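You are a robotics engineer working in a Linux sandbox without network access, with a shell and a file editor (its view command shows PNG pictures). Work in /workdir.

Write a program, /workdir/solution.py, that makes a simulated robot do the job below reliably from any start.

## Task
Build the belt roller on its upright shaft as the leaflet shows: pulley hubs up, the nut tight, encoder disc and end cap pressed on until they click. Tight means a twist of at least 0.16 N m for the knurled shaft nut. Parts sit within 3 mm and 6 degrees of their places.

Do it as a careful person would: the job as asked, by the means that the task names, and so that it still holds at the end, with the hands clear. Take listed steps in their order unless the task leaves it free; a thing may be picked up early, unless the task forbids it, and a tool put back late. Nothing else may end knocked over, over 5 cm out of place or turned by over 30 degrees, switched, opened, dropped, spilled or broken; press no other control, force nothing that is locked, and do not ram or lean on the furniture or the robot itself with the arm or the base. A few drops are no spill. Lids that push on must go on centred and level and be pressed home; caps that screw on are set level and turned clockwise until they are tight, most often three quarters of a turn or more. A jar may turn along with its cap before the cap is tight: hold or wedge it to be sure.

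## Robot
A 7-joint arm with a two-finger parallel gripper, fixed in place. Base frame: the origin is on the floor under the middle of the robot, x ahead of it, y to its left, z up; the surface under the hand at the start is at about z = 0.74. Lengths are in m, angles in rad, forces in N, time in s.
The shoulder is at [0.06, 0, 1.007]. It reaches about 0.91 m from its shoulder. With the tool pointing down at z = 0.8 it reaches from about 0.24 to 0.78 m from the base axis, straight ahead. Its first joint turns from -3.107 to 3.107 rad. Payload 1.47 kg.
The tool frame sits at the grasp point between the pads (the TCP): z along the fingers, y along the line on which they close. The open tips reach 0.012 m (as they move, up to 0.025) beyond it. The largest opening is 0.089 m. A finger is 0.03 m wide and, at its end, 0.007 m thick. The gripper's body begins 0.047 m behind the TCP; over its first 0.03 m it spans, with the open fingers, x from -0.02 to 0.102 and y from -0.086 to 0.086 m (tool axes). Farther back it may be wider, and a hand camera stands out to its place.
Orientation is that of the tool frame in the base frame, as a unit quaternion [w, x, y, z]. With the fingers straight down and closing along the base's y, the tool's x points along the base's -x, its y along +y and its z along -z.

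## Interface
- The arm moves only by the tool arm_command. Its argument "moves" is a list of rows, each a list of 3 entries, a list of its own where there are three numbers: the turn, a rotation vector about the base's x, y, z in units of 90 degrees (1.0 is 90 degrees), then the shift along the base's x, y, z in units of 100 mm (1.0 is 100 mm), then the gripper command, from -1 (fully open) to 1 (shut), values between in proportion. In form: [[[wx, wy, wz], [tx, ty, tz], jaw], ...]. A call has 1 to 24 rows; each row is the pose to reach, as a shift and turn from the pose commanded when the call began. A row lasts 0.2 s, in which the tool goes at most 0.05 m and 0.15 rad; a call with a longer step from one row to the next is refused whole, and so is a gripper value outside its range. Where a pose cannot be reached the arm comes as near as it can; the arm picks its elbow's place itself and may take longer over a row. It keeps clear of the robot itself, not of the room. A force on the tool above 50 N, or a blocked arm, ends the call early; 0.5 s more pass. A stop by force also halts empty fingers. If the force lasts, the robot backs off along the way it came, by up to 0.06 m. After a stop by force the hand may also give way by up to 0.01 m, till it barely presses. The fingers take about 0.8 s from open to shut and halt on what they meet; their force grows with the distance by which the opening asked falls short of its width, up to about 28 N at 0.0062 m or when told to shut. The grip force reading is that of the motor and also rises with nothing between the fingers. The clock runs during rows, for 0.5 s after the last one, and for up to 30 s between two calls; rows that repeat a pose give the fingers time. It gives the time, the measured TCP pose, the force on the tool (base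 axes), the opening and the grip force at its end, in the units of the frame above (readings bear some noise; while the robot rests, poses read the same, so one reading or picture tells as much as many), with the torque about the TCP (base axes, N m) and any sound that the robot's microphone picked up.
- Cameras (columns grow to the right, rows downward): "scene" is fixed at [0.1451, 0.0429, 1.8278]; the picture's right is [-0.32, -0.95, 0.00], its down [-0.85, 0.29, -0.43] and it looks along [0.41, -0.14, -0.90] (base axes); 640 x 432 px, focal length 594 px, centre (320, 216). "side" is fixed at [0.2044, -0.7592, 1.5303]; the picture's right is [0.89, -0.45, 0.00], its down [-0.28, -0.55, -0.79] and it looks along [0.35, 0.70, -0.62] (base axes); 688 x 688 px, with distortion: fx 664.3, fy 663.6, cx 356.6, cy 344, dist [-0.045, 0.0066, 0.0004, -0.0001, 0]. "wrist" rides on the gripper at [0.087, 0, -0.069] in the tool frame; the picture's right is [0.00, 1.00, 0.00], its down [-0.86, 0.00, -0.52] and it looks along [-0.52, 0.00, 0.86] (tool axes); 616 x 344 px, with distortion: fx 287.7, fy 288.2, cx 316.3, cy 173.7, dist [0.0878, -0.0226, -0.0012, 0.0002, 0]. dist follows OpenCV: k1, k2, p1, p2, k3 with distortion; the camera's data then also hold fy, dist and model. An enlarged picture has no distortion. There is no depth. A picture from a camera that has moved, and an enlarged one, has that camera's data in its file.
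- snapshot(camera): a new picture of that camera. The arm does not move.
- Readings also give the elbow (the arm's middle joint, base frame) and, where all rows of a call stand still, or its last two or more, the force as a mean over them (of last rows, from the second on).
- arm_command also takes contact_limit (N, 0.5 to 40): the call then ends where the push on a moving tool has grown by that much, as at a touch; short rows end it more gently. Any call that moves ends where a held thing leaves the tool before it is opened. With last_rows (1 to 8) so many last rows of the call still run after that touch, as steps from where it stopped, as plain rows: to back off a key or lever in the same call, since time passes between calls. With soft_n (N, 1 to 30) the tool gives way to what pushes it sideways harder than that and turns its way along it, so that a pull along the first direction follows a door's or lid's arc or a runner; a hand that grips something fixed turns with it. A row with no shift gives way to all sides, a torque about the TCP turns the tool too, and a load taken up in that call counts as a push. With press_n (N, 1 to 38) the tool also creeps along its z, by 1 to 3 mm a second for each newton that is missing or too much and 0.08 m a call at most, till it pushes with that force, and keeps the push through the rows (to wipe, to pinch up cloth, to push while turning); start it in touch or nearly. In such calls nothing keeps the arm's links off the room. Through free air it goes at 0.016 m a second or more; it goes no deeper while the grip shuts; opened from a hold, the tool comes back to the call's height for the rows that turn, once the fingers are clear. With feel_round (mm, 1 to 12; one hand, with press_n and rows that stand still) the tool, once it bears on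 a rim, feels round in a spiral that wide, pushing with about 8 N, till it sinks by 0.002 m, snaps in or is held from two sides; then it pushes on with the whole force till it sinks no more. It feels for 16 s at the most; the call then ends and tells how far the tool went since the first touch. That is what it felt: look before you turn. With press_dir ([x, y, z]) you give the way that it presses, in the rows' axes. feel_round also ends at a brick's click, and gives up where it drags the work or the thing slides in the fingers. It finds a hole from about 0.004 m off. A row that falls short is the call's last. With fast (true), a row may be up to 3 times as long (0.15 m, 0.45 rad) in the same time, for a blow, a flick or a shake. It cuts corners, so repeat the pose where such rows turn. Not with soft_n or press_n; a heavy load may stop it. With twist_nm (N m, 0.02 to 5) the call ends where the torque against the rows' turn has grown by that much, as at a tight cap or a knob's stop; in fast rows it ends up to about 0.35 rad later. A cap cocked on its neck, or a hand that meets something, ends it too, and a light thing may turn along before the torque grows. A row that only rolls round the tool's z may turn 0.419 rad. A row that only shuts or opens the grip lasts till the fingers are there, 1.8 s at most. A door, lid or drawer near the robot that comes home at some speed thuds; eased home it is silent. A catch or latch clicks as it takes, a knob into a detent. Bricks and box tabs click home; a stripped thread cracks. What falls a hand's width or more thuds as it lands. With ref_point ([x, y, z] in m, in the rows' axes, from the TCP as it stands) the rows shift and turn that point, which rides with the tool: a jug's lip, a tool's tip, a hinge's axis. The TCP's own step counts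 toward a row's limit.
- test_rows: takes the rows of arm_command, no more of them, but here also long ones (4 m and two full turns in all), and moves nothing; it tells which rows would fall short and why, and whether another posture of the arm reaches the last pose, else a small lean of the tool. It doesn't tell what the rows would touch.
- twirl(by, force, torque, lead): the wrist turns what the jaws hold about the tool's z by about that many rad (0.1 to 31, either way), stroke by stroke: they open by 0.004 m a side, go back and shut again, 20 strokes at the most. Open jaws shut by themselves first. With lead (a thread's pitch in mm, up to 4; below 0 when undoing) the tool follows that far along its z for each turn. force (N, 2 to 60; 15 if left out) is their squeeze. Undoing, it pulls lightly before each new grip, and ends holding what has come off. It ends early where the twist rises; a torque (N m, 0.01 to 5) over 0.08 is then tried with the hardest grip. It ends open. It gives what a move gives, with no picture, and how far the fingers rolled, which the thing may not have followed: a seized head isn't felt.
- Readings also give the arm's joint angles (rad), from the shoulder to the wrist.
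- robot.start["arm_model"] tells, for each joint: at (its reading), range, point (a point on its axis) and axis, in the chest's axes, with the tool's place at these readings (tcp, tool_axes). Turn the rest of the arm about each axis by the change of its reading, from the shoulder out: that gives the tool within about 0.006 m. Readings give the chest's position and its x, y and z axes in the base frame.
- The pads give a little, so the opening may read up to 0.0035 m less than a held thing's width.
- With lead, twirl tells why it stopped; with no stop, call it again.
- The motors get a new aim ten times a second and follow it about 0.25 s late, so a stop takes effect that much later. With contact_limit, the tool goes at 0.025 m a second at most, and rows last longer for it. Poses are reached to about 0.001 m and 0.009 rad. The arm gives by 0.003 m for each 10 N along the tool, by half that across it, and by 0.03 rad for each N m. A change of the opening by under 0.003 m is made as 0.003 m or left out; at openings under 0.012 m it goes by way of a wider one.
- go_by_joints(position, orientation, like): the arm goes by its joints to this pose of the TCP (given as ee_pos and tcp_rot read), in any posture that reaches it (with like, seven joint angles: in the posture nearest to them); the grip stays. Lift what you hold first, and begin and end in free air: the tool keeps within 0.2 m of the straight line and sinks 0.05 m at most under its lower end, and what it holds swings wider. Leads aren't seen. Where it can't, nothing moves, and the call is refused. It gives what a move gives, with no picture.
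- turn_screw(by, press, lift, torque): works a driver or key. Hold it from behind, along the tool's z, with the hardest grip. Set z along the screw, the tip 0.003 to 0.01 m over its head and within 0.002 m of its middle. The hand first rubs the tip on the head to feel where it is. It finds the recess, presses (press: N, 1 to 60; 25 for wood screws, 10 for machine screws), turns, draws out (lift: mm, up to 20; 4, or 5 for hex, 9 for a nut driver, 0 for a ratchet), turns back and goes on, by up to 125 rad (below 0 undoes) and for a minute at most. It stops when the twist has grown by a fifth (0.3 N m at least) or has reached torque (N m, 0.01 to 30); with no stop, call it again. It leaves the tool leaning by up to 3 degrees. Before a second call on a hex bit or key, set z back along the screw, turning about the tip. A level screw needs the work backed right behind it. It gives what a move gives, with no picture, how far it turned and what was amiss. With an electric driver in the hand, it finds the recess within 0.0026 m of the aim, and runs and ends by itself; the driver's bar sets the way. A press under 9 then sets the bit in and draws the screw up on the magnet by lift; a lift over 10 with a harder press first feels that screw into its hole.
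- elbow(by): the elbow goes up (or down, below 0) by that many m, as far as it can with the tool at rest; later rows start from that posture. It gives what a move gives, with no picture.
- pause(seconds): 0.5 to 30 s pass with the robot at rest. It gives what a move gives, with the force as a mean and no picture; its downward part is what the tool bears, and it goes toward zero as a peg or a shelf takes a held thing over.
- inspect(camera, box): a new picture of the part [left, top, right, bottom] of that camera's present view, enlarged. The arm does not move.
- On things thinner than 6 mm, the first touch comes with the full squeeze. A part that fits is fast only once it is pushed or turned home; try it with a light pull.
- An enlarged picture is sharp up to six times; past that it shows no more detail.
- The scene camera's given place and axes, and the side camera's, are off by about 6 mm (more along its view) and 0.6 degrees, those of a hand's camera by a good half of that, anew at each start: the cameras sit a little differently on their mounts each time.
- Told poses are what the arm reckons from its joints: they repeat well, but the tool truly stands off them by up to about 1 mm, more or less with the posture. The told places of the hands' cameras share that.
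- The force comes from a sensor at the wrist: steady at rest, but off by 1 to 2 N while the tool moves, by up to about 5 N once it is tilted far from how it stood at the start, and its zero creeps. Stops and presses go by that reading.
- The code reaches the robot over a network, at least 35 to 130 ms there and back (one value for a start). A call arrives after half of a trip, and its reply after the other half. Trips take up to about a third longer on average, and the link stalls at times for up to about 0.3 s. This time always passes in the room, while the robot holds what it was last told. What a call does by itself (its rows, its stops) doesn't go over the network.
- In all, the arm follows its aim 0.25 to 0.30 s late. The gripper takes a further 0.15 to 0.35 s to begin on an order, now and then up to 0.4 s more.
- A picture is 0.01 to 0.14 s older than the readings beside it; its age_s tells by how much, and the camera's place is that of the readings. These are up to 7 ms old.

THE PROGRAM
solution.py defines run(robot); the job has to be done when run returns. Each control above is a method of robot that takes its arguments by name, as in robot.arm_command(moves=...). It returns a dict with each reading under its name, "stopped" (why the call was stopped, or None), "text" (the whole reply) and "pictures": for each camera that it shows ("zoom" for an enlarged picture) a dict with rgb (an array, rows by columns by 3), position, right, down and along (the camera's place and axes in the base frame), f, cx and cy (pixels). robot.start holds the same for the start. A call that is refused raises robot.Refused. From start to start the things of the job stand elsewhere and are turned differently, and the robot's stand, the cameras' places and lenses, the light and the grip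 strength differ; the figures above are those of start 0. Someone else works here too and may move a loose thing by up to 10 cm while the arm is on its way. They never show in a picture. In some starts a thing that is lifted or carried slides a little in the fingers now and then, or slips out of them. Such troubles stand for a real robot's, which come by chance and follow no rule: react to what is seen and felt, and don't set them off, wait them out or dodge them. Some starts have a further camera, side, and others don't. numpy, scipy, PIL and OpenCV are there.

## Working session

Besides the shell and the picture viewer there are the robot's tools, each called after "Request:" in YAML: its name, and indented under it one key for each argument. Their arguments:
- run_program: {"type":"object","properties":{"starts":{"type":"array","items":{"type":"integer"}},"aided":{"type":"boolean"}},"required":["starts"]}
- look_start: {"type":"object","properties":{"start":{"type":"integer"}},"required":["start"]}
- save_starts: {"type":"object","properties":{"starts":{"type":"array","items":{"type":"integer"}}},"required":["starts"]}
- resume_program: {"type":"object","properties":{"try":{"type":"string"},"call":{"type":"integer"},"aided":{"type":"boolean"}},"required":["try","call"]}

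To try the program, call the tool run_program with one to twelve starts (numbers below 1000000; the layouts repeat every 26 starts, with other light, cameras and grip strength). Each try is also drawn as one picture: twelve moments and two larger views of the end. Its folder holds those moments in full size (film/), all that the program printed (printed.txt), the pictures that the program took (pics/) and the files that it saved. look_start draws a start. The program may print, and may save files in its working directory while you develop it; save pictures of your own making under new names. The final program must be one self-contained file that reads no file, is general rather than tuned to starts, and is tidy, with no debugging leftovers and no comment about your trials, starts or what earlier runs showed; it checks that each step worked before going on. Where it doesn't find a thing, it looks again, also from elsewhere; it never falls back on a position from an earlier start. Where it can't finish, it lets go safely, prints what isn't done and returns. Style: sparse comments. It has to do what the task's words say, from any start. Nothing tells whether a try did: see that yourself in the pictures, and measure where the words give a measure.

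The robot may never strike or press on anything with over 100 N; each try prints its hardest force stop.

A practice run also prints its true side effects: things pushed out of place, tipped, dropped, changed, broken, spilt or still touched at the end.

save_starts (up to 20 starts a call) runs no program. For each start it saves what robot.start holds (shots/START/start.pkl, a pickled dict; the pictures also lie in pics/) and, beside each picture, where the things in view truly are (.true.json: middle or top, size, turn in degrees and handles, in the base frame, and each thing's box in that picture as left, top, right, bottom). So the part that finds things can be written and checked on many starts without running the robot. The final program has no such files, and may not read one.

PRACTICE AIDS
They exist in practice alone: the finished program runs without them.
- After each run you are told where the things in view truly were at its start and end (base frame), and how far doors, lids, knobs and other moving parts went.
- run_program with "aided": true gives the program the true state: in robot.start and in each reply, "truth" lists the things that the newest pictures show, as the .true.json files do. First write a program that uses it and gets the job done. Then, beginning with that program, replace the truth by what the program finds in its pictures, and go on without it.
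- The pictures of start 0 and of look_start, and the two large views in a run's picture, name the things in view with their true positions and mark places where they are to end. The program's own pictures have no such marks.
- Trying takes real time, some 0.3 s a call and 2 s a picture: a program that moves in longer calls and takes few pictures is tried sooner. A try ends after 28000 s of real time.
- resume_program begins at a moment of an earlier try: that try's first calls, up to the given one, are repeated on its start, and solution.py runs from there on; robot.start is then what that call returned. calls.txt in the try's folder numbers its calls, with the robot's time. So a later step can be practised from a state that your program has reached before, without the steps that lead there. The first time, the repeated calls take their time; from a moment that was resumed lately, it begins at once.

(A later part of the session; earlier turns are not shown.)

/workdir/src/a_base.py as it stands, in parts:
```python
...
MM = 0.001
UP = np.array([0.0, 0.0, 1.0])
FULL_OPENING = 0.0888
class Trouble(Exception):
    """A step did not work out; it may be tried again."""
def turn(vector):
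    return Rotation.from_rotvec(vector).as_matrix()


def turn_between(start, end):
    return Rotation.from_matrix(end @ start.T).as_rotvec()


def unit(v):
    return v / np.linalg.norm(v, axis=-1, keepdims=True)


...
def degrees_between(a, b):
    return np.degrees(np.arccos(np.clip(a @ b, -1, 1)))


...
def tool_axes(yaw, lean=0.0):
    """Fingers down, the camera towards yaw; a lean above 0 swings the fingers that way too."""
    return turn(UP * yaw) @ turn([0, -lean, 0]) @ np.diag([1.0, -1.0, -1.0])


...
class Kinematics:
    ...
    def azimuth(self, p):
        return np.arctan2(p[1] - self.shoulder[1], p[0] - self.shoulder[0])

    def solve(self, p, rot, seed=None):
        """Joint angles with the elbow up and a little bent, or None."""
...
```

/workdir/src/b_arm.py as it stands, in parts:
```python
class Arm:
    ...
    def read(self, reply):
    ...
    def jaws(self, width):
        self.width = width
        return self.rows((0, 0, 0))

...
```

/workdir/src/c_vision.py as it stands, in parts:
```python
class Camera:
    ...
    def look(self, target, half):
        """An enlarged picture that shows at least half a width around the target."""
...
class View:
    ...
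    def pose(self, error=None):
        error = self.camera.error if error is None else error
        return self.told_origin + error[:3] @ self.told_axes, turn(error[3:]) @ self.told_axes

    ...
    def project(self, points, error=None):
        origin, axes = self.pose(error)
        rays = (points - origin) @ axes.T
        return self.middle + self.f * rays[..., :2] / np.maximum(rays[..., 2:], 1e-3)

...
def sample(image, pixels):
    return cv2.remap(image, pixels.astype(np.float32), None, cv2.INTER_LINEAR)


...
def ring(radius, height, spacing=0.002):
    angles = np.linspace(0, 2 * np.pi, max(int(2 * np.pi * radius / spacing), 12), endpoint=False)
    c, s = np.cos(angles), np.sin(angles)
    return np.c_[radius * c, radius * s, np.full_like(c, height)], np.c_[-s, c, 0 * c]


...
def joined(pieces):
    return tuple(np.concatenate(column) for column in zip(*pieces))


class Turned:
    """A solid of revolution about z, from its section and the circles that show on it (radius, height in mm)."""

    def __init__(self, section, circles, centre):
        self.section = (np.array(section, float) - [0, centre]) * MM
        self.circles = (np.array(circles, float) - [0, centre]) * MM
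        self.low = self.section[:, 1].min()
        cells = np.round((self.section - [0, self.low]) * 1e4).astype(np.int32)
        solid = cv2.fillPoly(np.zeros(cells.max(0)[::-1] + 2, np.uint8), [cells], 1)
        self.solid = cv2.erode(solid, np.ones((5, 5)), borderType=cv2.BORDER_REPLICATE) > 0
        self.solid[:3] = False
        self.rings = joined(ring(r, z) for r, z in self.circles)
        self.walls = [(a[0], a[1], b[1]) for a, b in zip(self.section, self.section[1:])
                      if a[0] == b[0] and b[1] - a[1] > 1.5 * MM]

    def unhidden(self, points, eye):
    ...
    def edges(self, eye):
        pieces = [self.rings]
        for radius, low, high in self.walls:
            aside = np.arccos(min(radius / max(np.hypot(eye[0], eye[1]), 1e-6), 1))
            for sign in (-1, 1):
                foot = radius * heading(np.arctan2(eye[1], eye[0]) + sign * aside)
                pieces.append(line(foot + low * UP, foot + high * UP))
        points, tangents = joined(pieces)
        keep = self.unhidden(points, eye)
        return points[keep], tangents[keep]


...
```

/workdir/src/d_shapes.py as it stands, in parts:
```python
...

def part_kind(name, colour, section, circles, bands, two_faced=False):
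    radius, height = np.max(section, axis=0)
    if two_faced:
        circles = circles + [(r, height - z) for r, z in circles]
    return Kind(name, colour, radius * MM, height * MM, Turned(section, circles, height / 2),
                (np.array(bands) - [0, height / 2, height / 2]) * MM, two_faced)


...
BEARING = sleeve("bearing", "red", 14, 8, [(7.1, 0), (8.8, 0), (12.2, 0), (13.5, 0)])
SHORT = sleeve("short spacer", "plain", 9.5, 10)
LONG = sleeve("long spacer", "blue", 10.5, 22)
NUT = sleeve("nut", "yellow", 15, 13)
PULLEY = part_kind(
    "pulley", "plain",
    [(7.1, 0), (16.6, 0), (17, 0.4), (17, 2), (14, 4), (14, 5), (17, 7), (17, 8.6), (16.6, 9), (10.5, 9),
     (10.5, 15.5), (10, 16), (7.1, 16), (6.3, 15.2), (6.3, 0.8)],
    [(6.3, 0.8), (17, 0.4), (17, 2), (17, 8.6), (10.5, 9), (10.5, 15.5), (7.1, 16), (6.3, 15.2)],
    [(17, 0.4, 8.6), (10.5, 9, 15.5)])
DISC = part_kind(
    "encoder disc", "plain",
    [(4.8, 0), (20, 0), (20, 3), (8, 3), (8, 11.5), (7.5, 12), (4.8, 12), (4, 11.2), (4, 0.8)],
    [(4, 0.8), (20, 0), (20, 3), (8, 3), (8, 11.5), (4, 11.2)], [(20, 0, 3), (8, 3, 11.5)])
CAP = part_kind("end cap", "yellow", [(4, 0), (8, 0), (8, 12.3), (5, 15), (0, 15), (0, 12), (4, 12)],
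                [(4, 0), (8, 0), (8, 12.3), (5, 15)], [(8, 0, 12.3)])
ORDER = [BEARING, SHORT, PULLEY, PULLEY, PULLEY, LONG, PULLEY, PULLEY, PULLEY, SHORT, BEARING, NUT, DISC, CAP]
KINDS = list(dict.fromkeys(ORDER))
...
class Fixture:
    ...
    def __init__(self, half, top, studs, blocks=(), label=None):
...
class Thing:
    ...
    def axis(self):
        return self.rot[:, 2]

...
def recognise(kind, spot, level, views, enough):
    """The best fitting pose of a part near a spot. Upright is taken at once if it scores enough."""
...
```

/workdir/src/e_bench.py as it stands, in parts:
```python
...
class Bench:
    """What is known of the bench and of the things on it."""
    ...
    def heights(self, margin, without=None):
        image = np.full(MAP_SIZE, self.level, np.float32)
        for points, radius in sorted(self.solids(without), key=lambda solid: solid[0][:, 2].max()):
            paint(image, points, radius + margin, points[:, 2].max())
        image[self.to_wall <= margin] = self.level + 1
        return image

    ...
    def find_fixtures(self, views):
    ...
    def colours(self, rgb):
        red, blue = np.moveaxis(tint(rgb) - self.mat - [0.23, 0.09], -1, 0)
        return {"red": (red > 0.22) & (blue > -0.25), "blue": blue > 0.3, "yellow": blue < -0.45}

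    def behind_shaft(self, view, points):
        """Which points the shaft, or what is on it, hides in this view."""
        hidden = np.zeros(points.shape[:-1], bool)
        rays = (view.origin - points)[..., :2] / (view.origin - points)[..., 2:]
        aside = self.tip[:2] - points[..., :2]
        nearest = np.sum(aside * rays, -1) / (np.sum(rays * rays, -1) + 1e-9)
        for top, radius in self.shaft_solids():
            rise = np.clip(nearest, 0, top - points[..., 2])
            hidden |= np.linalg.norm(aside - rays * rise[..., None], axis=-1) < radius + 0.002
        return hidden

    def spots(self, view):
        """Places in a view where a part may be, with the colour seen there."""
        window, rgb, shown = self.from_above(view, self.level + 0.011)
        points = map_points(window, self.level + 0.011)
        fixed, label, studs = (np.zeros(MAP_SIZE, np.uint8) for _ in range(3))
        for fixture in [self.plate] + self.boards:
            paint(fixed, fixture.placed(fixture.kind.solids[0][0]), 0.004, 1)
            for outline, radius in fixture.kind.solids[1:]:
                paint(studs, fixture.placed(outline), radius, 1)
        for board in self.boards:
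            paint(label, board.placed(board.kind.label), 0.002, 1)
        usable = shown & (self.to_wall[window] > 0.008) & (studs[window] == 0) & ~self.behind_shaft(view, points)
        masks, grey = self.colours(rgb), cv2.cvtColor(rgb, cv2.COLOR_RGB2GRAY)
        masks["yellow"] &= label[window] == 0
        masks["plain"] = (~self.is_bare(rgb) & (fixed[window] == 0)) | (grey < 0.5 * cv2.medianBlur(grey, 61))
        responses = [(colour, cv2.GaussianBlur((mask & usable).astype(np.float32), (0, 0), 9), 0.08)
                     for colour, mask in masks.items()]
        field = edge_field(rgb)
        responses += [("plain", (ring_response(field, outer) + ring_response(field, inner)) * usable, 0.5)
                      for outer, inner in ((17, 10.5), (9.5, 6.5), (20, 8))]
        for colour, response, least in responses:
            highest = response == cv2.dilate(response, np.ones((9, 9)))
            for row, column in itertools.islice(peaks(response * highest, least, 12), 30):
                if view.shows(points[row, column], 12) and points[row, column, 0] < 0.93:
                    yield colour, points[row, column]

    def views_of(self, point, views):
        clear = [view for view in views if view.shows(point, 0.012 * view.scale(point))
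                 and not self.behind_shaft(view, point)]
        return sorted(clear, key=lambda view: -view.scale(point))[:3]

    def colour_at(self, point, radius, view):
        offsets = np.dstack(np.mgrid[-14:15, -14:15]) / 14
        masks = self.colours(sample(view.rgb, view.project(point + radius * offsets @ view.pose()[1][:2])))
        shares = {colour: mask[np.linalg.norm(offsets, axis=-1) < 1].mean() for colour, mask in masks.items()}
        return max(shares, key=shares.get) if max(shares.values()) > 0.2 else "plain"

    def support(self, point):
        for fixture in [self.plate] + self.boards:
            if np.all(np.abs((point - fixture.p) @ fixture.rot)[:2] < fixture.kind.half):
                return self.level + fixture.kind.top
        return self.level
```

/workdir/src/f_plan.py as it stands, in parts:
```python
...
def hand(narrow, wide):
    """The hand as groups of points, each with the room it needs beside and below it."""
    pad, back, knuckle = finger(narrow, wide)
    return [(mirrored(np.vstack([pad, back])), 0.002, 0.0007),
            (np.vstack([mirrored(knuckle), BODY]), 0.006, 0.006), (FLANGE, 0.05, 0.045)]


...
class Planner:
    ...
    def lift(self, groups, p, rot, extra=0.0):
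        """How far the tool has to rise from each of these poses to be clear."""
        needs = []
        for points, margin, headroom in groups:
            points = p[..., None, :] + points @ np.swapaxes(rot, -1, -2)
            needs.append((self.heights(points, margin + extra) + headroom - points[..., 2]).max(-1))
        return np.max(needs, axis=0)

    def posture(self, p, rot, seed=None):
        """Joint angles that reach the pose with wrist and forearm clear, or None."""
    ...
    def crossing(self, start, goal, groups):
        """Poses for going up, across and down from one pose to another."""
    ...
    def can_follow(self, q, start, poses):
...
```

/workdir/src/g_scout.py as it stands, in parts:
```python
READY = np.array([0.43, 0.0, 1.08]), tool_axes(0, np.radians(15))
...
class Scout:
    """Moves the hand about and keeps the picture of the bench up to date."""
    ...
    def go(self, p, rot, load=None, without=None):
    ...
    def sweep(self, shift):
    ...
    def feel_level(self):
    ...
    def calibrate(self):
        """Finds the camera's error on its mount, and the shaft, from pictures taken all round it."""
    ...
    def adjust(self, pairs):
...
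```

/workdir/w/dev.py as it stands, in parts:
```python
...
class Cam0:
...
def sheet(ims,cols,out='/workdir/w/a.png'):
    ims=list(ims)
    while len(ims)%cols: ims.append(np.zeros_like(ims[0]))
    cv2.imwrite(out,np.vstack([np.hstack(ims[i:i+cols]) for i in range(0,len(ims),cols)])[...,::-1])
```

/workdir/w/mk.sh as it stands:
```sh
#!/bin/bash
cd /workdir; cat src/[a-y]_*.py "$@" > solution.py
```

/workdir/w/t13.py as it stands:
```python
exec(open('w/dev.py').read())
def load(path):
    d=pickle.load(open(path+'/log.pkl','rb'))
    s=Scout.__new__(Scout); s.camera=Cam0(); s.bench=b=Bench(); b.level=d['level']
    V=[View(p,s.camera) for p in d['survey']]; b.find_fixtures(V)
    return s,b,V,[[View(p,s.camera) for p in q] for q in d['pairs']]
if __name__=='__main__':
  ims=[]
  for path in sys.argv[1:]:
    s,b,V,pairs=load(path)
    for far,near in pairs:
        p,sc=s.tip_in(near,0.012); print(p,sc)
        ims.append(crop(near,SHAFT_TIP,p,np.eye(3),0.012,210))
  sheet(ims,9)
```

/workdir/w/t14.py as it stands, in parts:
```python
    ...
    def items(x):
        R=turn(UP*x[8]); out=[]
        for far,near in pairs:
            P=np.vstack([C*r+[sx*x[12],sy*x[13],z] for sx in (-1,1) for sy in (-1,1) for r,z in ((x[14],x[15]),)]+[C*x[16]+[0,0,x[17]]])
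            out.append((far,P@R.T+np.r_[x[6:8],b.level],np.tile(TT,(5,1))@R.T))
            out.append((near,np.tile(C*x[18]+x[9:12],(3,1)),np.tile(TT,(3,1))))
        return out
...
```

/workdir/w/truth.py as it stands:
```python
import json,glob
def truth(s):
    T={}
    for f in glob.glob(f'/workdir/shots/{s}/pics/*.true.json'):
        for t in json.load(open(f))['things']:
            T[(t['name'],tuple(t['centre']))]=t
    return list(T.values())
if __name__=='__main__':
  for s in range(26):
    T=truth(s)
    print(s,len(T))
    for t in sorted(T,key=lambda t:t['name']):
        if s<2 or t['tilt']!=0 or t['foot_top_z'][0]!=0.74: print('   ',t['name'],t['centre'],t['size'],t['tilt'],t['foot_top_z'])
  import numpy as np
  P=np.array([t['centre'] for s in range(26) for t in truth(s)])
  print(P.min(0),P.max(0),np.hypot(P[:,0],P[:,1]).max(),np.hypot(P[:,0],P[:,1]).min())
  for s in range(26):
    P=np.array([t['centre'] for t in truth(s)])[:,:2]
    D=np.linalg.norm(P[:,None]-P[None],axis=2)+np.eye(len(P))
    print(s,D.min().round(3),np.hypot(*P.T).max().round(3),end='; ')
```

View /workdir/w/a.png

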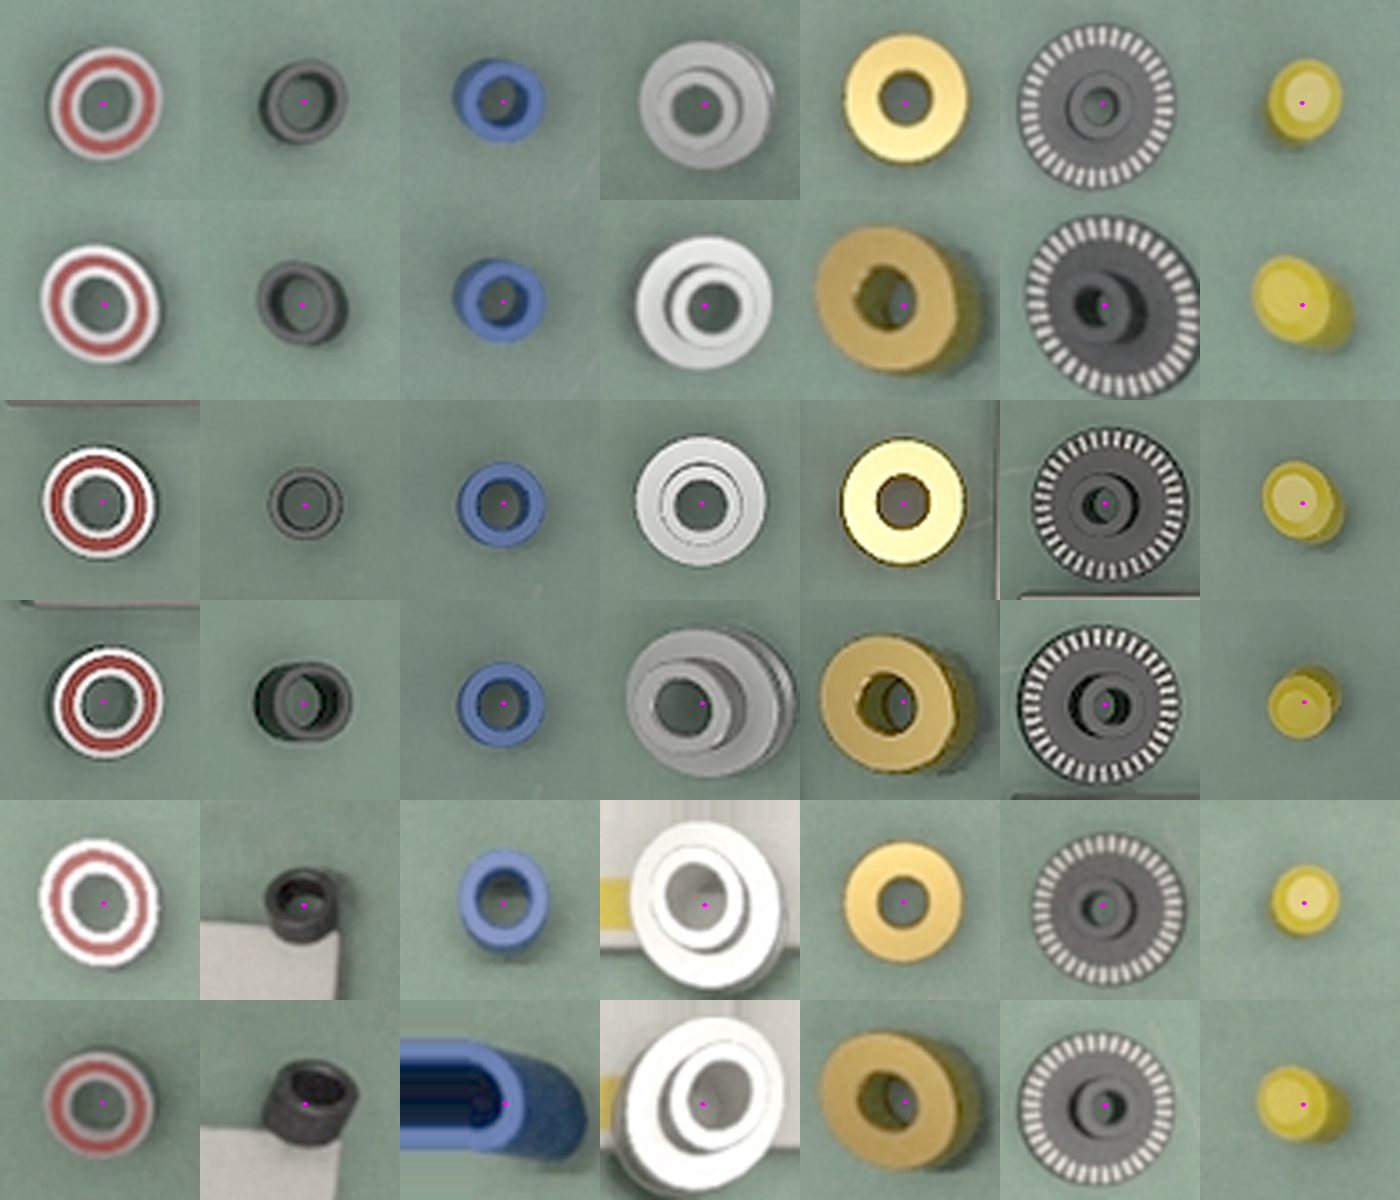

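```bash
cd /workdir && python - <<'E'
p='/workdir/src/c_vision.py'; s=open(p).read()
s=s.replace('''    def __init__(self, section, circles, centre):
''','''    def __init__(self, section, circles, centre, stripes=()):
''')
s=s.replace('''        self.rings = joined(ring(r, z) for r, z in self.circles)
''','''        self.rings = joined(ring(r, z) for r, z in self.circles)
        self.stripes = [(points, np.cross(along, UP))
                        for points, along in (ring(r * MM, (z - centre) * MM, 0.0007) for r, z in stripes)]
''')
s=s.replace("        pieces = [self.rings]\n","        pieces = [self.rings] + self.stripes\n")
open(p,'w').write(s)
p='/workdir/src/d_shapes.py'; s=open(p).read()
s=s.replace("bands, two_faced=False):","bands, two_faced=False, stripes=()):").replace("Turned(section, circles, height / 2),","Turned(section, circles, height / 2, stripes),")
s=s.replace("[(20, 0, 3), (8, 3, 11.5)])","[(20, 0, 3), (8, 3, 11.5)], stripes=[(17.3, 3)])")
open(p,'w').write(s)
p='/workdir/src/e_bench.py'; s=open(p).read()
s=s.replace('"yellow": blue < -0.45}','"yellow": blue < -0.33}')
a=s.index("    def colour_at"); b=s.index("    def support")
s=s[:a]+'''    def colour_of(self, part, views):
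        offsets = np.dstack(np.mgrid[-14:15, -14:15]) / 14
        inside, shares = np.linalg.norm(offsets, axis=-1) < 1, {"plain": 0.17 * len(views)}
        for view in views:
            patch = sample(view.rgb, view.project(part.p + part.kind.radius * offsets @ view.pose()[1][:2]))
            for colour, mask in self.colours(patch).items():
                shares[colour] = shares.get(colour, 0) + mask[inside].mean()
        return max(shares, key=shares.get)

    def find_parts(self, views, wanted):
        spots, found = [], []
        for colour, point in itertools.chain(*map(self.spots, views)):
            if not any(colour == other and np.linalg.norm(point - near) < 0.008 for other, near in spots):
                spots.append((colour, point))
        for enough in (-1, 0.5):
            sure = [part for part in found if part.score > 0.43 and part.kind not in (SHORT, CAP)]
            for (colour, point), kind in itertools.product(spots, KINDS):
                near = self.views_of(point, views)
                explained = any(np.linalg.norm(point - part.p) < part.kind.radius + 0.004 for part in sure)
                if near and kind.colour == colour and kind in wanted and not explained:
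                    part = recognise(kind, point, self.support(point), near, enough)
                    if part.score > 0.26 and self.colour_of(part, near) == colour:
                        found.append(part)
        self.parts = []
        for part in sorted(found, key=lambda part: (0.15 - part.score) * part.kind.radius ** 0.5):
            clash = any(np.linalg.norm((part.p - other.p)[:2]) < max(part.kind.radius, other.kind.radius) + 0.002
                        for other in self.parts)
            if not clash and len(self.parts_of(part.kind)) < wanted.count(part.kind):
                self.parts.append(part)

    def parts_of(self, kind):
        return [part for part in self.parts if part.kind is kind]

'''+s[b:]
open(p,'w').write(s)
p='/workdir/src/g_scout.py'; s=open(p).read()
s+='''
    def viewpoints(self, target):
        """Tool poses from which the camera has a clear view of the target, and the direction of that view."""
        camera, planner = self.camera, self.planner()
        groups = hand(FULL_OPENING, FULL_OPENING)
        for distance, yaw, lean, side in itertools.product((0.23, 0.3, 0.38), (0, 45, -45, 90, -90), (31, 15, 45),
                                                           (0.35, -0.35)):
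            rot = tool_axes(self.arm.model.azimuth(target) + np.radians(yaw), np.radians(lean))
            ray = rot @ (unit(np.array([side, -0.2, 1])) @ camera.axes)
            eye = target - distance * ray
            p, rim = eye - rot @ camera.place, target + ring(0.022, 0, 0.008)[0]
            if (planner.lift(groups, p, rot, 0.01) < -0.02 and not self.bench.behind_shaft(eye, rim).any()
                    and planner.posture(p, rot) is not None):
                yield p, rot, ray

    def stereo(self, target):
        """Two enlarged pictures of the target from well apart."""
        views, rays = [], []
        for p, rot, ray in self.viewpoints(target):
            if all(degrees_between(ray, other) > 24 for other in rays):
                self.go(p, rot)
                if self.arm.width < FULL_OPENING:
                    self.arm.jaws(FULL_OPENING)
                views.append(self.camera.look(target, 0.03))
                rays.append(ray)
            if len(views) == 2:
                return views
        raise Trouble("there is no clear view of the part")
'''
open(p,'w').write(s)
E
sed -i 's/def behind_shaft(self, view, points)/def behind_shaft(self, eye, points)/; s/rays = (view.origin - points)\[..., :2\] \/ (view.origin - points)\[..., 2:\]/rays = (eye - points)[..., :2] \/ (eye - points)[..., 2:]/; s/behind_shaft(view, point/behind_shaft(view.origin, point/; s/hides in this view/hides from the eye/' src/e_bench.py
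cat > w/t15.py <<'E'
exec(open('w/t13.py').read().split("if __name__")[0])
NAMES={'ball bearing':BEARING,'short spacer':SHORT,'long spacer':LONG,'belt pulley':PULLEY,'knurled shaft nut':NUT,'encoder disc':DISC,'shaft end cap':CAP}
np.set_printoptions(legacy='1.25')
for path in sys.argv[1:]:
    s,b,V,pairs=load(path); s.adjust(pairs); b.find_fixtures(V)
    T=truth(int(path.split('start')[1])%26)
    t0=time.time(); b.find_parts(V,ORDER); out=[]
    for t in T:
        c=np.array(t['centre']); k=NAMES[t['name']]
        m=[p for p in b.parts_of(k) if np.linalg.norm((p.p-c)[:2])<0.008]
        if not m: out.append(f"MISS {k.name} {c} tilt {t['tilt']}"); continue
        tilt=degrees_between(m[0].axis,UP); tilt=min(tilt,180-tilt) if k.two_faced else tilt
        if abs(tilt-t['tilt'])>10 or t['tilt'] or m[0].score<0.4: out.append(f"{k.name} {m[0].score:.2f} tilt {tilt:.0f}/{t['tilt']}")
    print(path[-12:],len(b.parts),f'{time.time()-t0:.0f}s',out,np.round(s.report,2))
E
python w/t15.py runs/023_start0 runs/023_start27 runs/023_start29
cat > w/e15.py <<'E'


import pickle,time
def pack(v): return dict(rgb=v.rgb,f=v.f,cx=v.middle[0]+.5,cy=v.middle[1]+.5,position=v.told_origin,right=v.told_axes[0],down=v.told_axes[1],along=v.told_axes[2])
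def run(robot):
    np.set_printoptions(precision=4,suppress=True,linewidth=170)
    s=Scout(robot); log={'close':[]}; b=s.bench
    try:
        views=s.sweep(0); log['survey']=[pack(v) for v in views]
        b.find_fixtures(views)
        s.feel_level(); log['level']=b.level
        try: s.calibrate()
        finally: log['pairs']=[[pack(v) for v in p] for p in s.pairs]
        log['error']=s.camera.error
        b.find_fixtures(views); b.find_parts(views,ORDER); print(len(b.parts))
        for part in b.parts:
            if part is b.parts_of(part.kind)[0] or abs(part.axis[2])<0.98:
                try: log['close'].append((part.kind.name,part.p,part.rot,[pack(v) for v in s.stereo(part.p)]))
                except Trouble as e: print(e,part.p)
    finally:
        pickle.dump(log,open('log.pkl','wb'))
E
w/mk.sh w/e15.py
```

```text
s/023_start0 14 11s ['long spacer 0.64 tilt 10/0', 'MISS encoder disc [0.515 0.075 0.746] tilt 0'] [9.   9.   0.1  0.63]
/023_start27 14 10s ['encoder disc 0.32 tilt 2/0'] [9.   9.   0.09 0.3 ]
/023_start29 14 13s ['short spacer 0.49 tilt 40/39', 'MISS encoder disc [0.772 0.22  0.746] tilt 0'] [9.   9.   0.09 0.27]
```

Request:
run_program:
  starts: [80,86,89,91,97,99]

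```text
start 80: the program ran to its end; ended at 115 s after 89 calls; force stops 0; side effects: none; picture: runs/024_start80/film.png
truly, at the start (base frame, m): ball bearing middle [0.728, 0.065, 0.744], turned 12.0 degrees; short spacer middle [0.606, 0.021, 0.749], turned 178.0 degrees; belt pulley middle [0.406, 0.263, 0.748], turned -48.0 degrees; belt pulley middle [0.648, 0.162, 0.755], turned 37.0 degrees; belt pulley middle [0.508, 0.171, 0.748], turned 120.0 degrees; long spacer middle [0.453, 0.027, 0.751], turned 160.0 degrees; belt pulley middle [0.68, 0.218, 0.756], turned -98.0 degrees; belt pulley middle [0.533, 0.488, 0.748], turned 77.0 degrees; belt pulley middle [0.575, 0.218, 0.756], turned 98.0 degrees; short spacer middle [0.656, -0.184, 0.753], turned -16.0 degrees; ball bearing middle [0.61, -0.132, 0.752], turned 131.0 degrees; knurled shaft nut middle [0.457, -0.037, 0.746], turned 20.0 degrees; encoder disc middle [0.525, 0.016, 0.746], turned 58.0 degrees; shaft end cap middle [0.517, 0.228, 0.747], turned -126.0 degrees
truly, at the end (base frame, m): ball bearing middle [0.728, 0.065, 0.744], turned 12.0 degrees; short spacer middle [0.606, 0.021, 0.749], turned 178.0 degrees; belt pulley middle [0.406, 0.263, 0.748], turned -48.0 degrees; belt pulley middle [0.648, 0.162, 0.755], turned 37.0 degrees; belt pulley middle [0.508, 0.171, 0.748], turned 120.0 degrees; long spacer middle [0.499, -0.032, 0.751], turned 160.0 degrees; belt pulley middle [0.68, 0.218, 0.756], turned -98.0 degrees; belt pulley middle [0.533, 0.488, 0.748], turned 77.0 degrees; belt pulley middle [0.575, 0.218, 0.756], turned 98.0 degrees; short spacer middle [0.656, -0.184, 0.753], turned -16.0 degrees; ball bearing middle [0.61, -0.132, 0.752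], turned 131.0 degrees; knurled shaft nut middle [0.457, -0.037, 0.746], turned 20.0 degrees; encoder disc middle [0.525, 0.016, 0.746], turned 58.0 degrees; shaft end cap middle [0.517, 0.228, 0.747], turned -126.0 degrees; spacer board middle [0.656, -0.109, 0.747], turned -93.0 degrees; leaflet middle [0.871, -0.074, 0.873], turned -87.0 degrees
14
no way leads there [0.4546 0.0267 0.7522]
no way leads there [ 0.6568 -0.1838  0.7522]
no way leads there [0.5181 0.2275 0.7473]
no way leads there [0.7291 0.0639 0.7439]
no way leads there [0.649  0.1607 0.755 ]

start 86: the program ran to its end; ended at 147 s after 114 calls; force stops 0; side effects: none; picture: runs/024_start86/film.png
truly, at the start (base frame, m): ball bearing middle [0.476, 0.006, 0.744], turned -13.0 degrees; short spacer middle [0.523, -0.139, 0.745], turned -134.0 degrees; belt pulley middle [0.434, 0.061, 0.748], turned 27.0 degrees; belt pulley middle [0.464, 0.153, 0.748], turned -67.0 degrees; belt pulley middle [0.49, 0.213, 0.748], turned 18.0 degrees; long spacer middle [0.711, -0.089, 0.751], turned 54.0 degrees; belt pulley middle [0.604, 0.109, 0.756], turned 156.0 degrees; belt pulley middle [0.504, -0.061, 0.748], turned -146.0 degrees; belt pulley middle [0.753, 0.067, 0.748], turned 114.0 degrees; short spacer middle [0.534, -0.259, 0.745], turned -63.0 degrees; ball bearing middle [0.727, -0.29, 0.752], turned -25.0 degrees; knurled shaft nut middle [0.589, -0.056, 0.753], turned -19.0 degrees; encoder disc middle [0.499, -0.197, 0.746], turned -76.0 degrees; shaft end cap middle [0.469, -0.117, 0.747], turned -2.0 degrees
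truly, at the end (base frame, m): ball bearing middle [0.476, 0.006, 0.744], turned -13.0 degrees; short spacer middle [0.523, -0.139, 0.745], turned -134.0 degrees; belt pulley middle [0.434, 0.061, 0.748], turned 27.0 degrees; belt pulley middle [0.464, 0.153, 0.748], turned -67.0 degrees; belt pulley middle [0.49, 0.213, 0.748], turned 18.0 degrees; long spacer middle [0.711, -0.089, 0.751], turned 54.0 degrees; belt pulley middle [0.604, 0.109, 0.756], turned 156.0 degrees; belt pulley middle [0.504, -0.061, 0.748], turned -146.0 degrees; belt pulley middle [0.753, 0.067, 0.748], turned 114.0 degrees; short spacer middle [0.534, -0.259, 0.745], turned -63.0 degrees; ball bearing middle [0.727, -0.29, 0.752], turned -25.0 degrees; knurled shaft nut middle [0.589, -0.056, 0.753], turned -19.0 degrees; encoder disc middle [0.499, -0.197, 0.746], turned -76.0 degrees; shaft end cap middle [0.469, -0.117, 0.747], turned -2.0 degrees; spacer board middle [0.66, -0.251, 0.747], turned -97.0 degrees; pulley board middle [0.645, 0.16, 0.747], turned -90.0 degrees
14
no way leads there [0.6206 0.0027 0.7657]

start 89: the program ran to its end; ended at 135 s after 96 calls; force stops 0; side effects: none; picture: runs/024_start89/film.png
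truly, at the start (base frame, m): ball bearing middle [0.578, -0.18, 0.752], turned 27.0 degrees; short spacer middle [0.702, -0.084, 0.753], turned 162.0 degrees; belt pulley middle [0.408, 0.105, 0.748], turned 78.0 degrees; belt pulley middle [0.546, 0.023, 0.748], turned -159.0 degrees; belt pulley middle [0.801, 0.306, 0.748], turned -34.0 degrees; long spacer middle [0.55, -0.231, 0.751], turned -97.0 degrees; belt pulley middle [0.46, 0.239, 0.748], turned 5.0 degrees; belt pulley middle [0.853, 0.153, 0.748], turned 17.0 degrees; belt pulley middle [0.686, 0.049, 0.754], turned 77.0 degrees; short spacer middle [0.728, -0.023, 0.745], turned -131.0 degrees; ball bearing middle [0.716, 0.106, 0.744], turned 130.0 degrees; knurled shaft nut middle [0.504, -0.215, 0.746], turned 131.0 degrees; encoder disc middle [0.493, 0.419, 0.746], turned 22.0 degrees; shaft end cap middle [0.537, 0.131, 0.747], turned -15.0 degrees
truly, at the end (base frame, m): ball bearing middle [0.578, -0.18, 0.752], turned 27.0 degrees; short spacer middle [0.702, -0.084, 0.753], turned 162.0 degrees; belt pulley middle [0.408, 0.105, 0.748], turned 78.0 degrees; belt pulley middle [0.546, 0.023, 0.748], turned -159.0 degrees; belt pulley middle [0.801, 0.306, 0.748], turned -34.0 degrees; long spacer middle [0.55, -0.231, 0.751], turned -97.0 degrees; belt pulley middle [0.46, 0.239, 0.748], turned 5.0 degrees; belt pulley middle [0.853, 0.153, 0.748], turned 17.0 degrees; belt pulley middle [0.686, 0.049, 0.754], turned 77.0 degrees; short spacer middle [0.728, -0.023, 0.745], turned -131.0 degrees; ball bearing middle [0.716, 0.106, 0.744], turned 130.0 degrees; knurled shaft nut middle [0.504, -0.215, 0.746], turned 131.0 degrees; encoder disc middle [0.493, 0.419, 0.746], turned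 22.0 degrees; shaft end cap middle [0.537, 0.131, 0.747], turned -15.0 degrees; spacer board middle [0.652, -0.166, 0.747], turned -97.0 degrees
14
no way leads there [ 0.7013 -0.0839  0.7531]
no way leads there [0.6848 0.0493 0.7555]
no way leads there [0.6002 0.0853 0.7577]
no way leads there [ 0.5493 -0.2305  0.7507]

start 91: the program ran to its end; ended at 153 s after 115 calls; force stops 0; side effects: none; picture: runs/024_start91/film.png
truly, at the start (base frame, m): ball bearing middle [0.685, -0.364, 0.744], turned 108.0 degrees; short spacer middle [0.485, -0.326, 0.745], turned 103.0 degrees; belt pulley middle [0.513, -0.016, 0.748], turned -62.0 degrees; belt pulley middle [0.39, 0.218, 0.748], turned 75.0 degrees; belt pulley middle [0.578, 0.033, 0.748], turned -42.0 degrees; long spacer middle [0.656, -0.148, 0.759], turned 38.0 degrees; belt pulley middle [0.65, 0.096, 0.758], turned -99.0 degrees; belt pulley middle [0.41, 0.083, 0.748], turned -166.0 degrees; belt pulley middle [0.75, 0.143, 0.748], turned 68.0 degrees; short spacer middle [0.71, -0.311, 0.745], turned -164.0 degrees; ball bearing middle [0.682, 0.014, 0.75], turned 165.0 degrees; knurled shaft nut middle [0.566, -0.141, 0.754], turned -174.0 degrees; encoder disc middle [0.664, 0.4, 0.746], turned -13.0 degrees; shaft end cap middle [0.702, -0.193, 0.747], turned -56.0 degrees
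truly, at the end (base frame, m): ball bearing middle [0.685, -0.364, 0.744], turned 108.0 degrees; short spacer middle [0.485, -0.326, 0.745], turned 103.0 degrees; belt pulley middle [0.513, -0.016, 0.748], turned -62.0 degrees; belt pulley middle [0.39, 0.218, 0.748], turned 75.0 degrees; belt pulley middle [0.578, 0.033, 0.748], turned -42.0 degrees; long spacer middle [0.656, -0.148, 0.759], turned 38.0 degrees; belt pulley middle [0.65, 0.096, 0.758], turned -99.0 degrees; belt pulley middle [0.41, 0.083, 0.748], turned -166.0 degrees; belt pulley middle [0.75, 0.143, 0.748], turned 68.0 degrees; short spacer middle [0.71, -0.311, 0.745], turned -164.0 degrees; ball bearing middle [0.682, 0.014, 0.75], turned 165.0 degrees; knurled shaft nut middle [0.566, -0.141, 0.754], turned -174.0 degrees; encoder disc middle [0.664, 0.4, 0.746], turned -13.0 degrees; shaft end cap middle [0.702, -0.193, 0.747], turned -56.0 degrees; spacer board middle [0.589, -0.161, 0.747], turned -84.0 degrees
14
no way leads there [ 0.7038 -0.1926  0.7482]
no way leads there [ 0.8214 -0.3644  0.7562]

start 97: the program ran to its end; ended at 113 s after 77 calls; force stops 0; side effects: none; picture: runs/024_start97/film.png
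truly, at the start (base frame, m): ball bearing middle [0.593, -0.292, 0.744], turned -174.0 degrees; short spacer middle [0.671, 0.163, 0.75], turned 83.0 degrees; belt pulley middle [0.46, 0.399, 0.748], turned 24.0 degrees; belt pulley middle [0.682, 0.311, 0.756], turned 22.0 degrees; belt pulley middle [0.836, 0.36, 0.748], turned 86.0 degrees; long spacer middle [0.504, -0.113, 0.751], turned -54.0 degrees; belt pulley middle [0.616, 0.027, 0.755], turned -91.0 degrees; belt pulley middle [0.526, 0.061, 0.748], turned 43.0 degrees; belt pulley middle [0.773, 0.366, 0.748], turned 128.0 degrees; short spacer middle [0.544, 0.132, 0.745], turned -89.0 degrees; ball bearing middle [0.454, 0.149, 0.744], turned -114.0 degrees; knurled shaft nut middle [0.557, -0.104, 0.748], turned -137.0 degrees; encoder disc middle [0.513, 0.298, 0.746], turned -46.0 degrees; shaft end cap middle [0.499, 0.206, 0.747], turned -23.0 degrees
truly, at the end (base frame, m): ball bearing middle [0.593, -0.292, 0.744], turned -174.0 degrees; short spacer middle [0.671, 0.163, 0.75], turned 83.0 degrees; belt pulley middle [0.46, 0.399, 0.748], turned 24.0 degrees; belt pulley middle [0.682, 0.311, 0.756], turned 22.0 degrees; belt pulley middle [0.836, 0.36, 0.748], turned 86.0 degrees; long spacer middle [0.504, -0.113, 0.751], turned -54.0 degrees; belt pulley middle [0.616, 0.027, 0.755], turned -91.0 degrees; belt pulley middle [0.526, 0.061, 0.748], turned 43.0 degrees; belt pulley middle [0.773, 0.366, 0.748], turned 128.0 degrees; short spacer middle [0.544, 0.132, 0.745], turned -89.0 degrees; ball bearing middle [0.454, 0.149, 0.744], turned -114.0 degrees; knurled shaft nut middle [0.557, -0.104, 0.748], turned -137.0 degrees; encoder disc middle [0.513, 0.298, 0.746], turned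 -46.0 degrees; shaft end cap middle [0.499, 0.206, 0.747], turned -23.0 degrees; pulley board middle [0.642, 0.289, 0.747], turned -90.0 degrees
14
no way leads there [ 0.695  -0.2032  0.7602]
no way leads there [ 0.5033 -0.1139  0.7516]
no way leads there [ 0.5923 -0.2916  0.7431]
no way leads there [0.4984 0.2058 0.7474]
no way leads there [ 0.5562 -0.1035  0.748 ]
no way leads there [0.6733 0.1325 0.7519]
no way leads there [0.5434 0.1314 0.7449]
no way leads there [0.6707 0.1632 0.745 ]

start 99: the program ran to its end; ended at 99 s after 77 calls; force stops 0; side effects: none; picture: runs/024_start99/film.png
truly, at the start (base frame, m): ball bearing middle [0.62, -0.37, 0.744], turned 122.0 degrees; short spacer middle [0.734, -0.053, 0.745], turned 157.0 degrees; belt pulley middle [0.528, 0.317, 0.748], turned -121.0 degrees; belt pulley middle [0.646, 0.383, 0.748], turned -41.0 degrees; belt pulley middle [0.767, 0.378, 0.748], turned -94.0 degrees; long spacer middle [0.665, -0.011, 0.761], turned -178.0 degrees; belt pulley middle [0.522, 0.082, 0.748], turned 47.0 degrees; belt pulley middle [0.818, 0.217, 0.748], turned 40.0 degrees; belt pulley middle [0.684, 0.173, 0.756], turned 79.0 degrees; short spacer middle [0.44, -0.015, 0.745], turned 13.0 degrees; ball bearing middle [0.48, -0.253, 0.744], turned 84.0 degrees; knurled shaft nut middle [0.734, 0.023, 0.746], turned -86.0 degrees; encoder disc middle [0.865, 0.291, 0.746], turned -4.0 degrees; shaft end cap middle [0.51, 0.021, 0.747], turned 39.0 degrees
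truly, at the end (base frame, m): ball bearing middle [0.62, -0.37, 0.744], turned 122.0 degrees; short spacer middle [0.734, -0.053, 0.745], turned 157.0 degrees; belt pulley middle [0.528, 0.317, 0.748], turned -121.0 degrees; belt pulley middle [0.646, 0.383, 0.748], turned -41.0 degrees; belt pulley middle [0.767, 0.378, 0.748], turned -94.0 degrees; long spacer middle [0.665, -0.011, 0.761], turned -178.0 degrees; belt pulley middle [0.522, 0.082, 0.748], turned 47.0 degrees; belt pulley middle [0.818, 0.217, 0.748], turned 40.0 degrees; belt pulley middle [0.684, 0.173, 0.756], turned 79.0 degrees; short spacer middle [0.44, -0.015, 0.745], turned 13.0 degrees; ball bearing middle [0.48, -0.253, 0.744], turned 84.0 degrees; knurled shaft nut middle [0.734, 0.023, 0.746], turned -86.0 degrees; encoder disc middle [0.865, 0.291, 0.746], turned -4.0 degrees; shaft end cap middle [0.51, 0.021, 0.747], turned 39.0 degrees; pulley board middle [0.656, 0.196, 0.747], turned -92.0 degrees; spacer board middle [0.645, -0.215, 0.747], turned -90.0 degrees
14
no way leads there [0.6459 0.3817 0.7483]
no way leads there [ 0.4788 -0.2534  0.7435]
no way leads there [0.5094 0.0199 0.7479]
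there is no clear view of the part [ 0.6647 -0.0119  0.7623]
no way leads there [ 0.4395 -0.0164  0.7456]
no way leads there [ 0.7326 -0.0551  0.7442]
no way leads there [0.8646 0.2896 0.7319]
```

```bash
cd /workdir && cat > w/dry.py <<'E'
exec(open('w/dev.py').read())
import os
np.set_printoptions(legacy='1.25')
NAMES={'ball bearing':BEARING,'short spacer':SHORT,'long spacer':LONG,'belt pulley':PULLEY,'knurled shaft nut':NUT,'encoder disc':DISC,'shaft end cap':CAP}
KN={k.name:k for k in KINDS}
START=pickle.load(open('shots/0/start.pkl','rb'))
class FakeArm:
    def __init__(s):
        s.model=Kinematics(START); s.p,s.rot=READY; s.q=s.model.solve(*READY); s.opening=s.width=FULL_OPENING; s.path=[]
    def move(s,p,rot=None,**k):
        rot=s.rot if rot is None else rot; sp=turn_between(s.rot,rot)
        for f in np.linspace(0,1,12)[1:]:
            q=s.model.solve(s.p+f*(p-s.p),turn(f*sp)@s.rot,s.q)
            if q is not None: s.q=q
        s.p,s.rot=p,rot; s.path.append(p)
    def jaws(s,w): s.width=s.opening=w
class FakeCam(Cam0):
    def __init__(s,e=None):
        Cam0.__init__(s,e); w=START['pictures']['wrist']; R=Rotation.from_quat(np.roll(START['tcp_rot'],-1)).as_matrix()
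        s.place=R.T@(np.array(w['position'])-START['ee_pos']); s.axes=np.array([w[k] for k in ('right','down','along')])@R
    def look(s,*a): return None
def load(path,cls=None):
    d=pickle.load(open(path+'/log.pkl','rb'))
    s=(cls or Scout).__new__(cls or Scout); s.camera=FakeCam(); s.bench=b=Bench(); b.level=d['level']; s.arm=FakeArm()
    V=[View(p,s.camera) for p in d['survey']]; b.find_fixtures(V)
    s.adjust([[View(p,s.camera) for p in q] for q in d['pairs']]); b.find_fixtures(V)
    return s,b,V,d
def layout(path): return int(path.split('start')[1])%26
E
cat > w/t17.py <<'E'
exec(open('w/dry.py').read())
ims=[]
for path in sys.argv[1:]:
    s,b,V,d=load(path)
    b.parts=[Thing(NAMES[t['name']],np.array(t['centre']),np.eye(3)) for t in truth(layout(path))]
    H=b.heights(0.002); im=np.clip((H-0.74)*4000+40,0,255).astype(np.uint8); ims.append(cv2.resize(np.dstack([im]*3)[0:1000,100:1500][::-1,::-1],None,fx=.4,fy=.4,interpolation=cv2.INTER_AREA))
    for part in b.parts[:6]:
        for p,rot,ray in itertools.islice(s.viewpoints(part.p),2):
            pl=s.planner(); g=hand(FULL_OPENING,FULL_OPENING); a=s.arm
            c=pl.crossing((a.p,a.rot),(p,rot),g)
            if not pl.can_follow(a.q,(a.p,a.rot),c):
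                print(path[-2:],a.p,p,c[0][0][2],[pl.posture(*x) is not None for x in c],[a.model.solve(*x) is not None for x in c],a.q.round(2))
            a.move(p,rot)
sheet(ims,3)
E
python w/t17.py runs/024_start*
```

```text
80 [ 0.6303 -0.0197  0.8299] [0.5216 0.0923 0.8579] 0.829887679142313 [True, True, True] [True, True, True] [-0.26  0.42  0.12  2.41 -0.29 -0.47  0.06]
80 [0.5216 0.0923 0.8579] [ 0.5274 -0.0569  0.8579] 0.8578983117262589 [True, True, True] [True, True, True] [ 1.74  0.17 -1.39  2.62  0.6  -0.03 -0.25]
80 [ 0.5274 -0.0569  0.8579] [0.296  0.273  0.8569] 0.8578522223000296 [True, True, True] [True, True, True] [-0.02  0.01  0.02  2.57  0.97  0.02 -1.  ]
80 [0.296  0.273  0.8569] [0.3863 0.1541 0.8569] 0.8568983117262587 [True, True, True] [True, True, True] [ 0.53 -0.4   0.37  3.02 -0.18 -0.04  0.44]
86 [ 0.3983 -0.0206  0.8751] [0.3613 0.1938 0.8569] 0.8751164740907023 [True, True, True] [True, True, True] [-0.04 -0.48 -0.04  2.86  0.09  0.5  -0.32]
86 [0.3613 0.1938 0.8569] [0.4142 0.0542 0.8569] 0.8568983117262587 [True, True, True] [True, True, True] [ 0.26 -0.41  0.36  3.03 -0.19 -0.03  0.45]
86 [0.4501 0.1098 0.8569] [ 0.5965 -0.148   0.8369] 0.8568522223000294 [True, True, True] [True, True, True] [ 0.82 -0.23 -0.54  2.87  0.31 -0.07 -0.51]
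86 [ 0.5965 -0.148   0.8369] [ 0.6915 -0.1969  0.8599] 0.8368876791423129 [True, True, True] [True, True, True] [ 1.83 -1.56 -1.45  2.37  1.03 -1.3  -2.05]
91 [ 0.4656 -0.2172  0.8539] [ 0.3748 -0.3357  0.8539] 0.8538983117262587 [True, True, True] [True, True, True] [-0.62  0.   -0.01  2.59 -1.07  0.01  1.09]
91 [ 0.4289 -0.0879  0.8569] [0.3085 0.2535 0.8752] 0.8568522223000294 [True, True, True] [True, True, True] [ 0.17 -0.32 -0.42  2.96  0.24 -0.05 -0.47]
```

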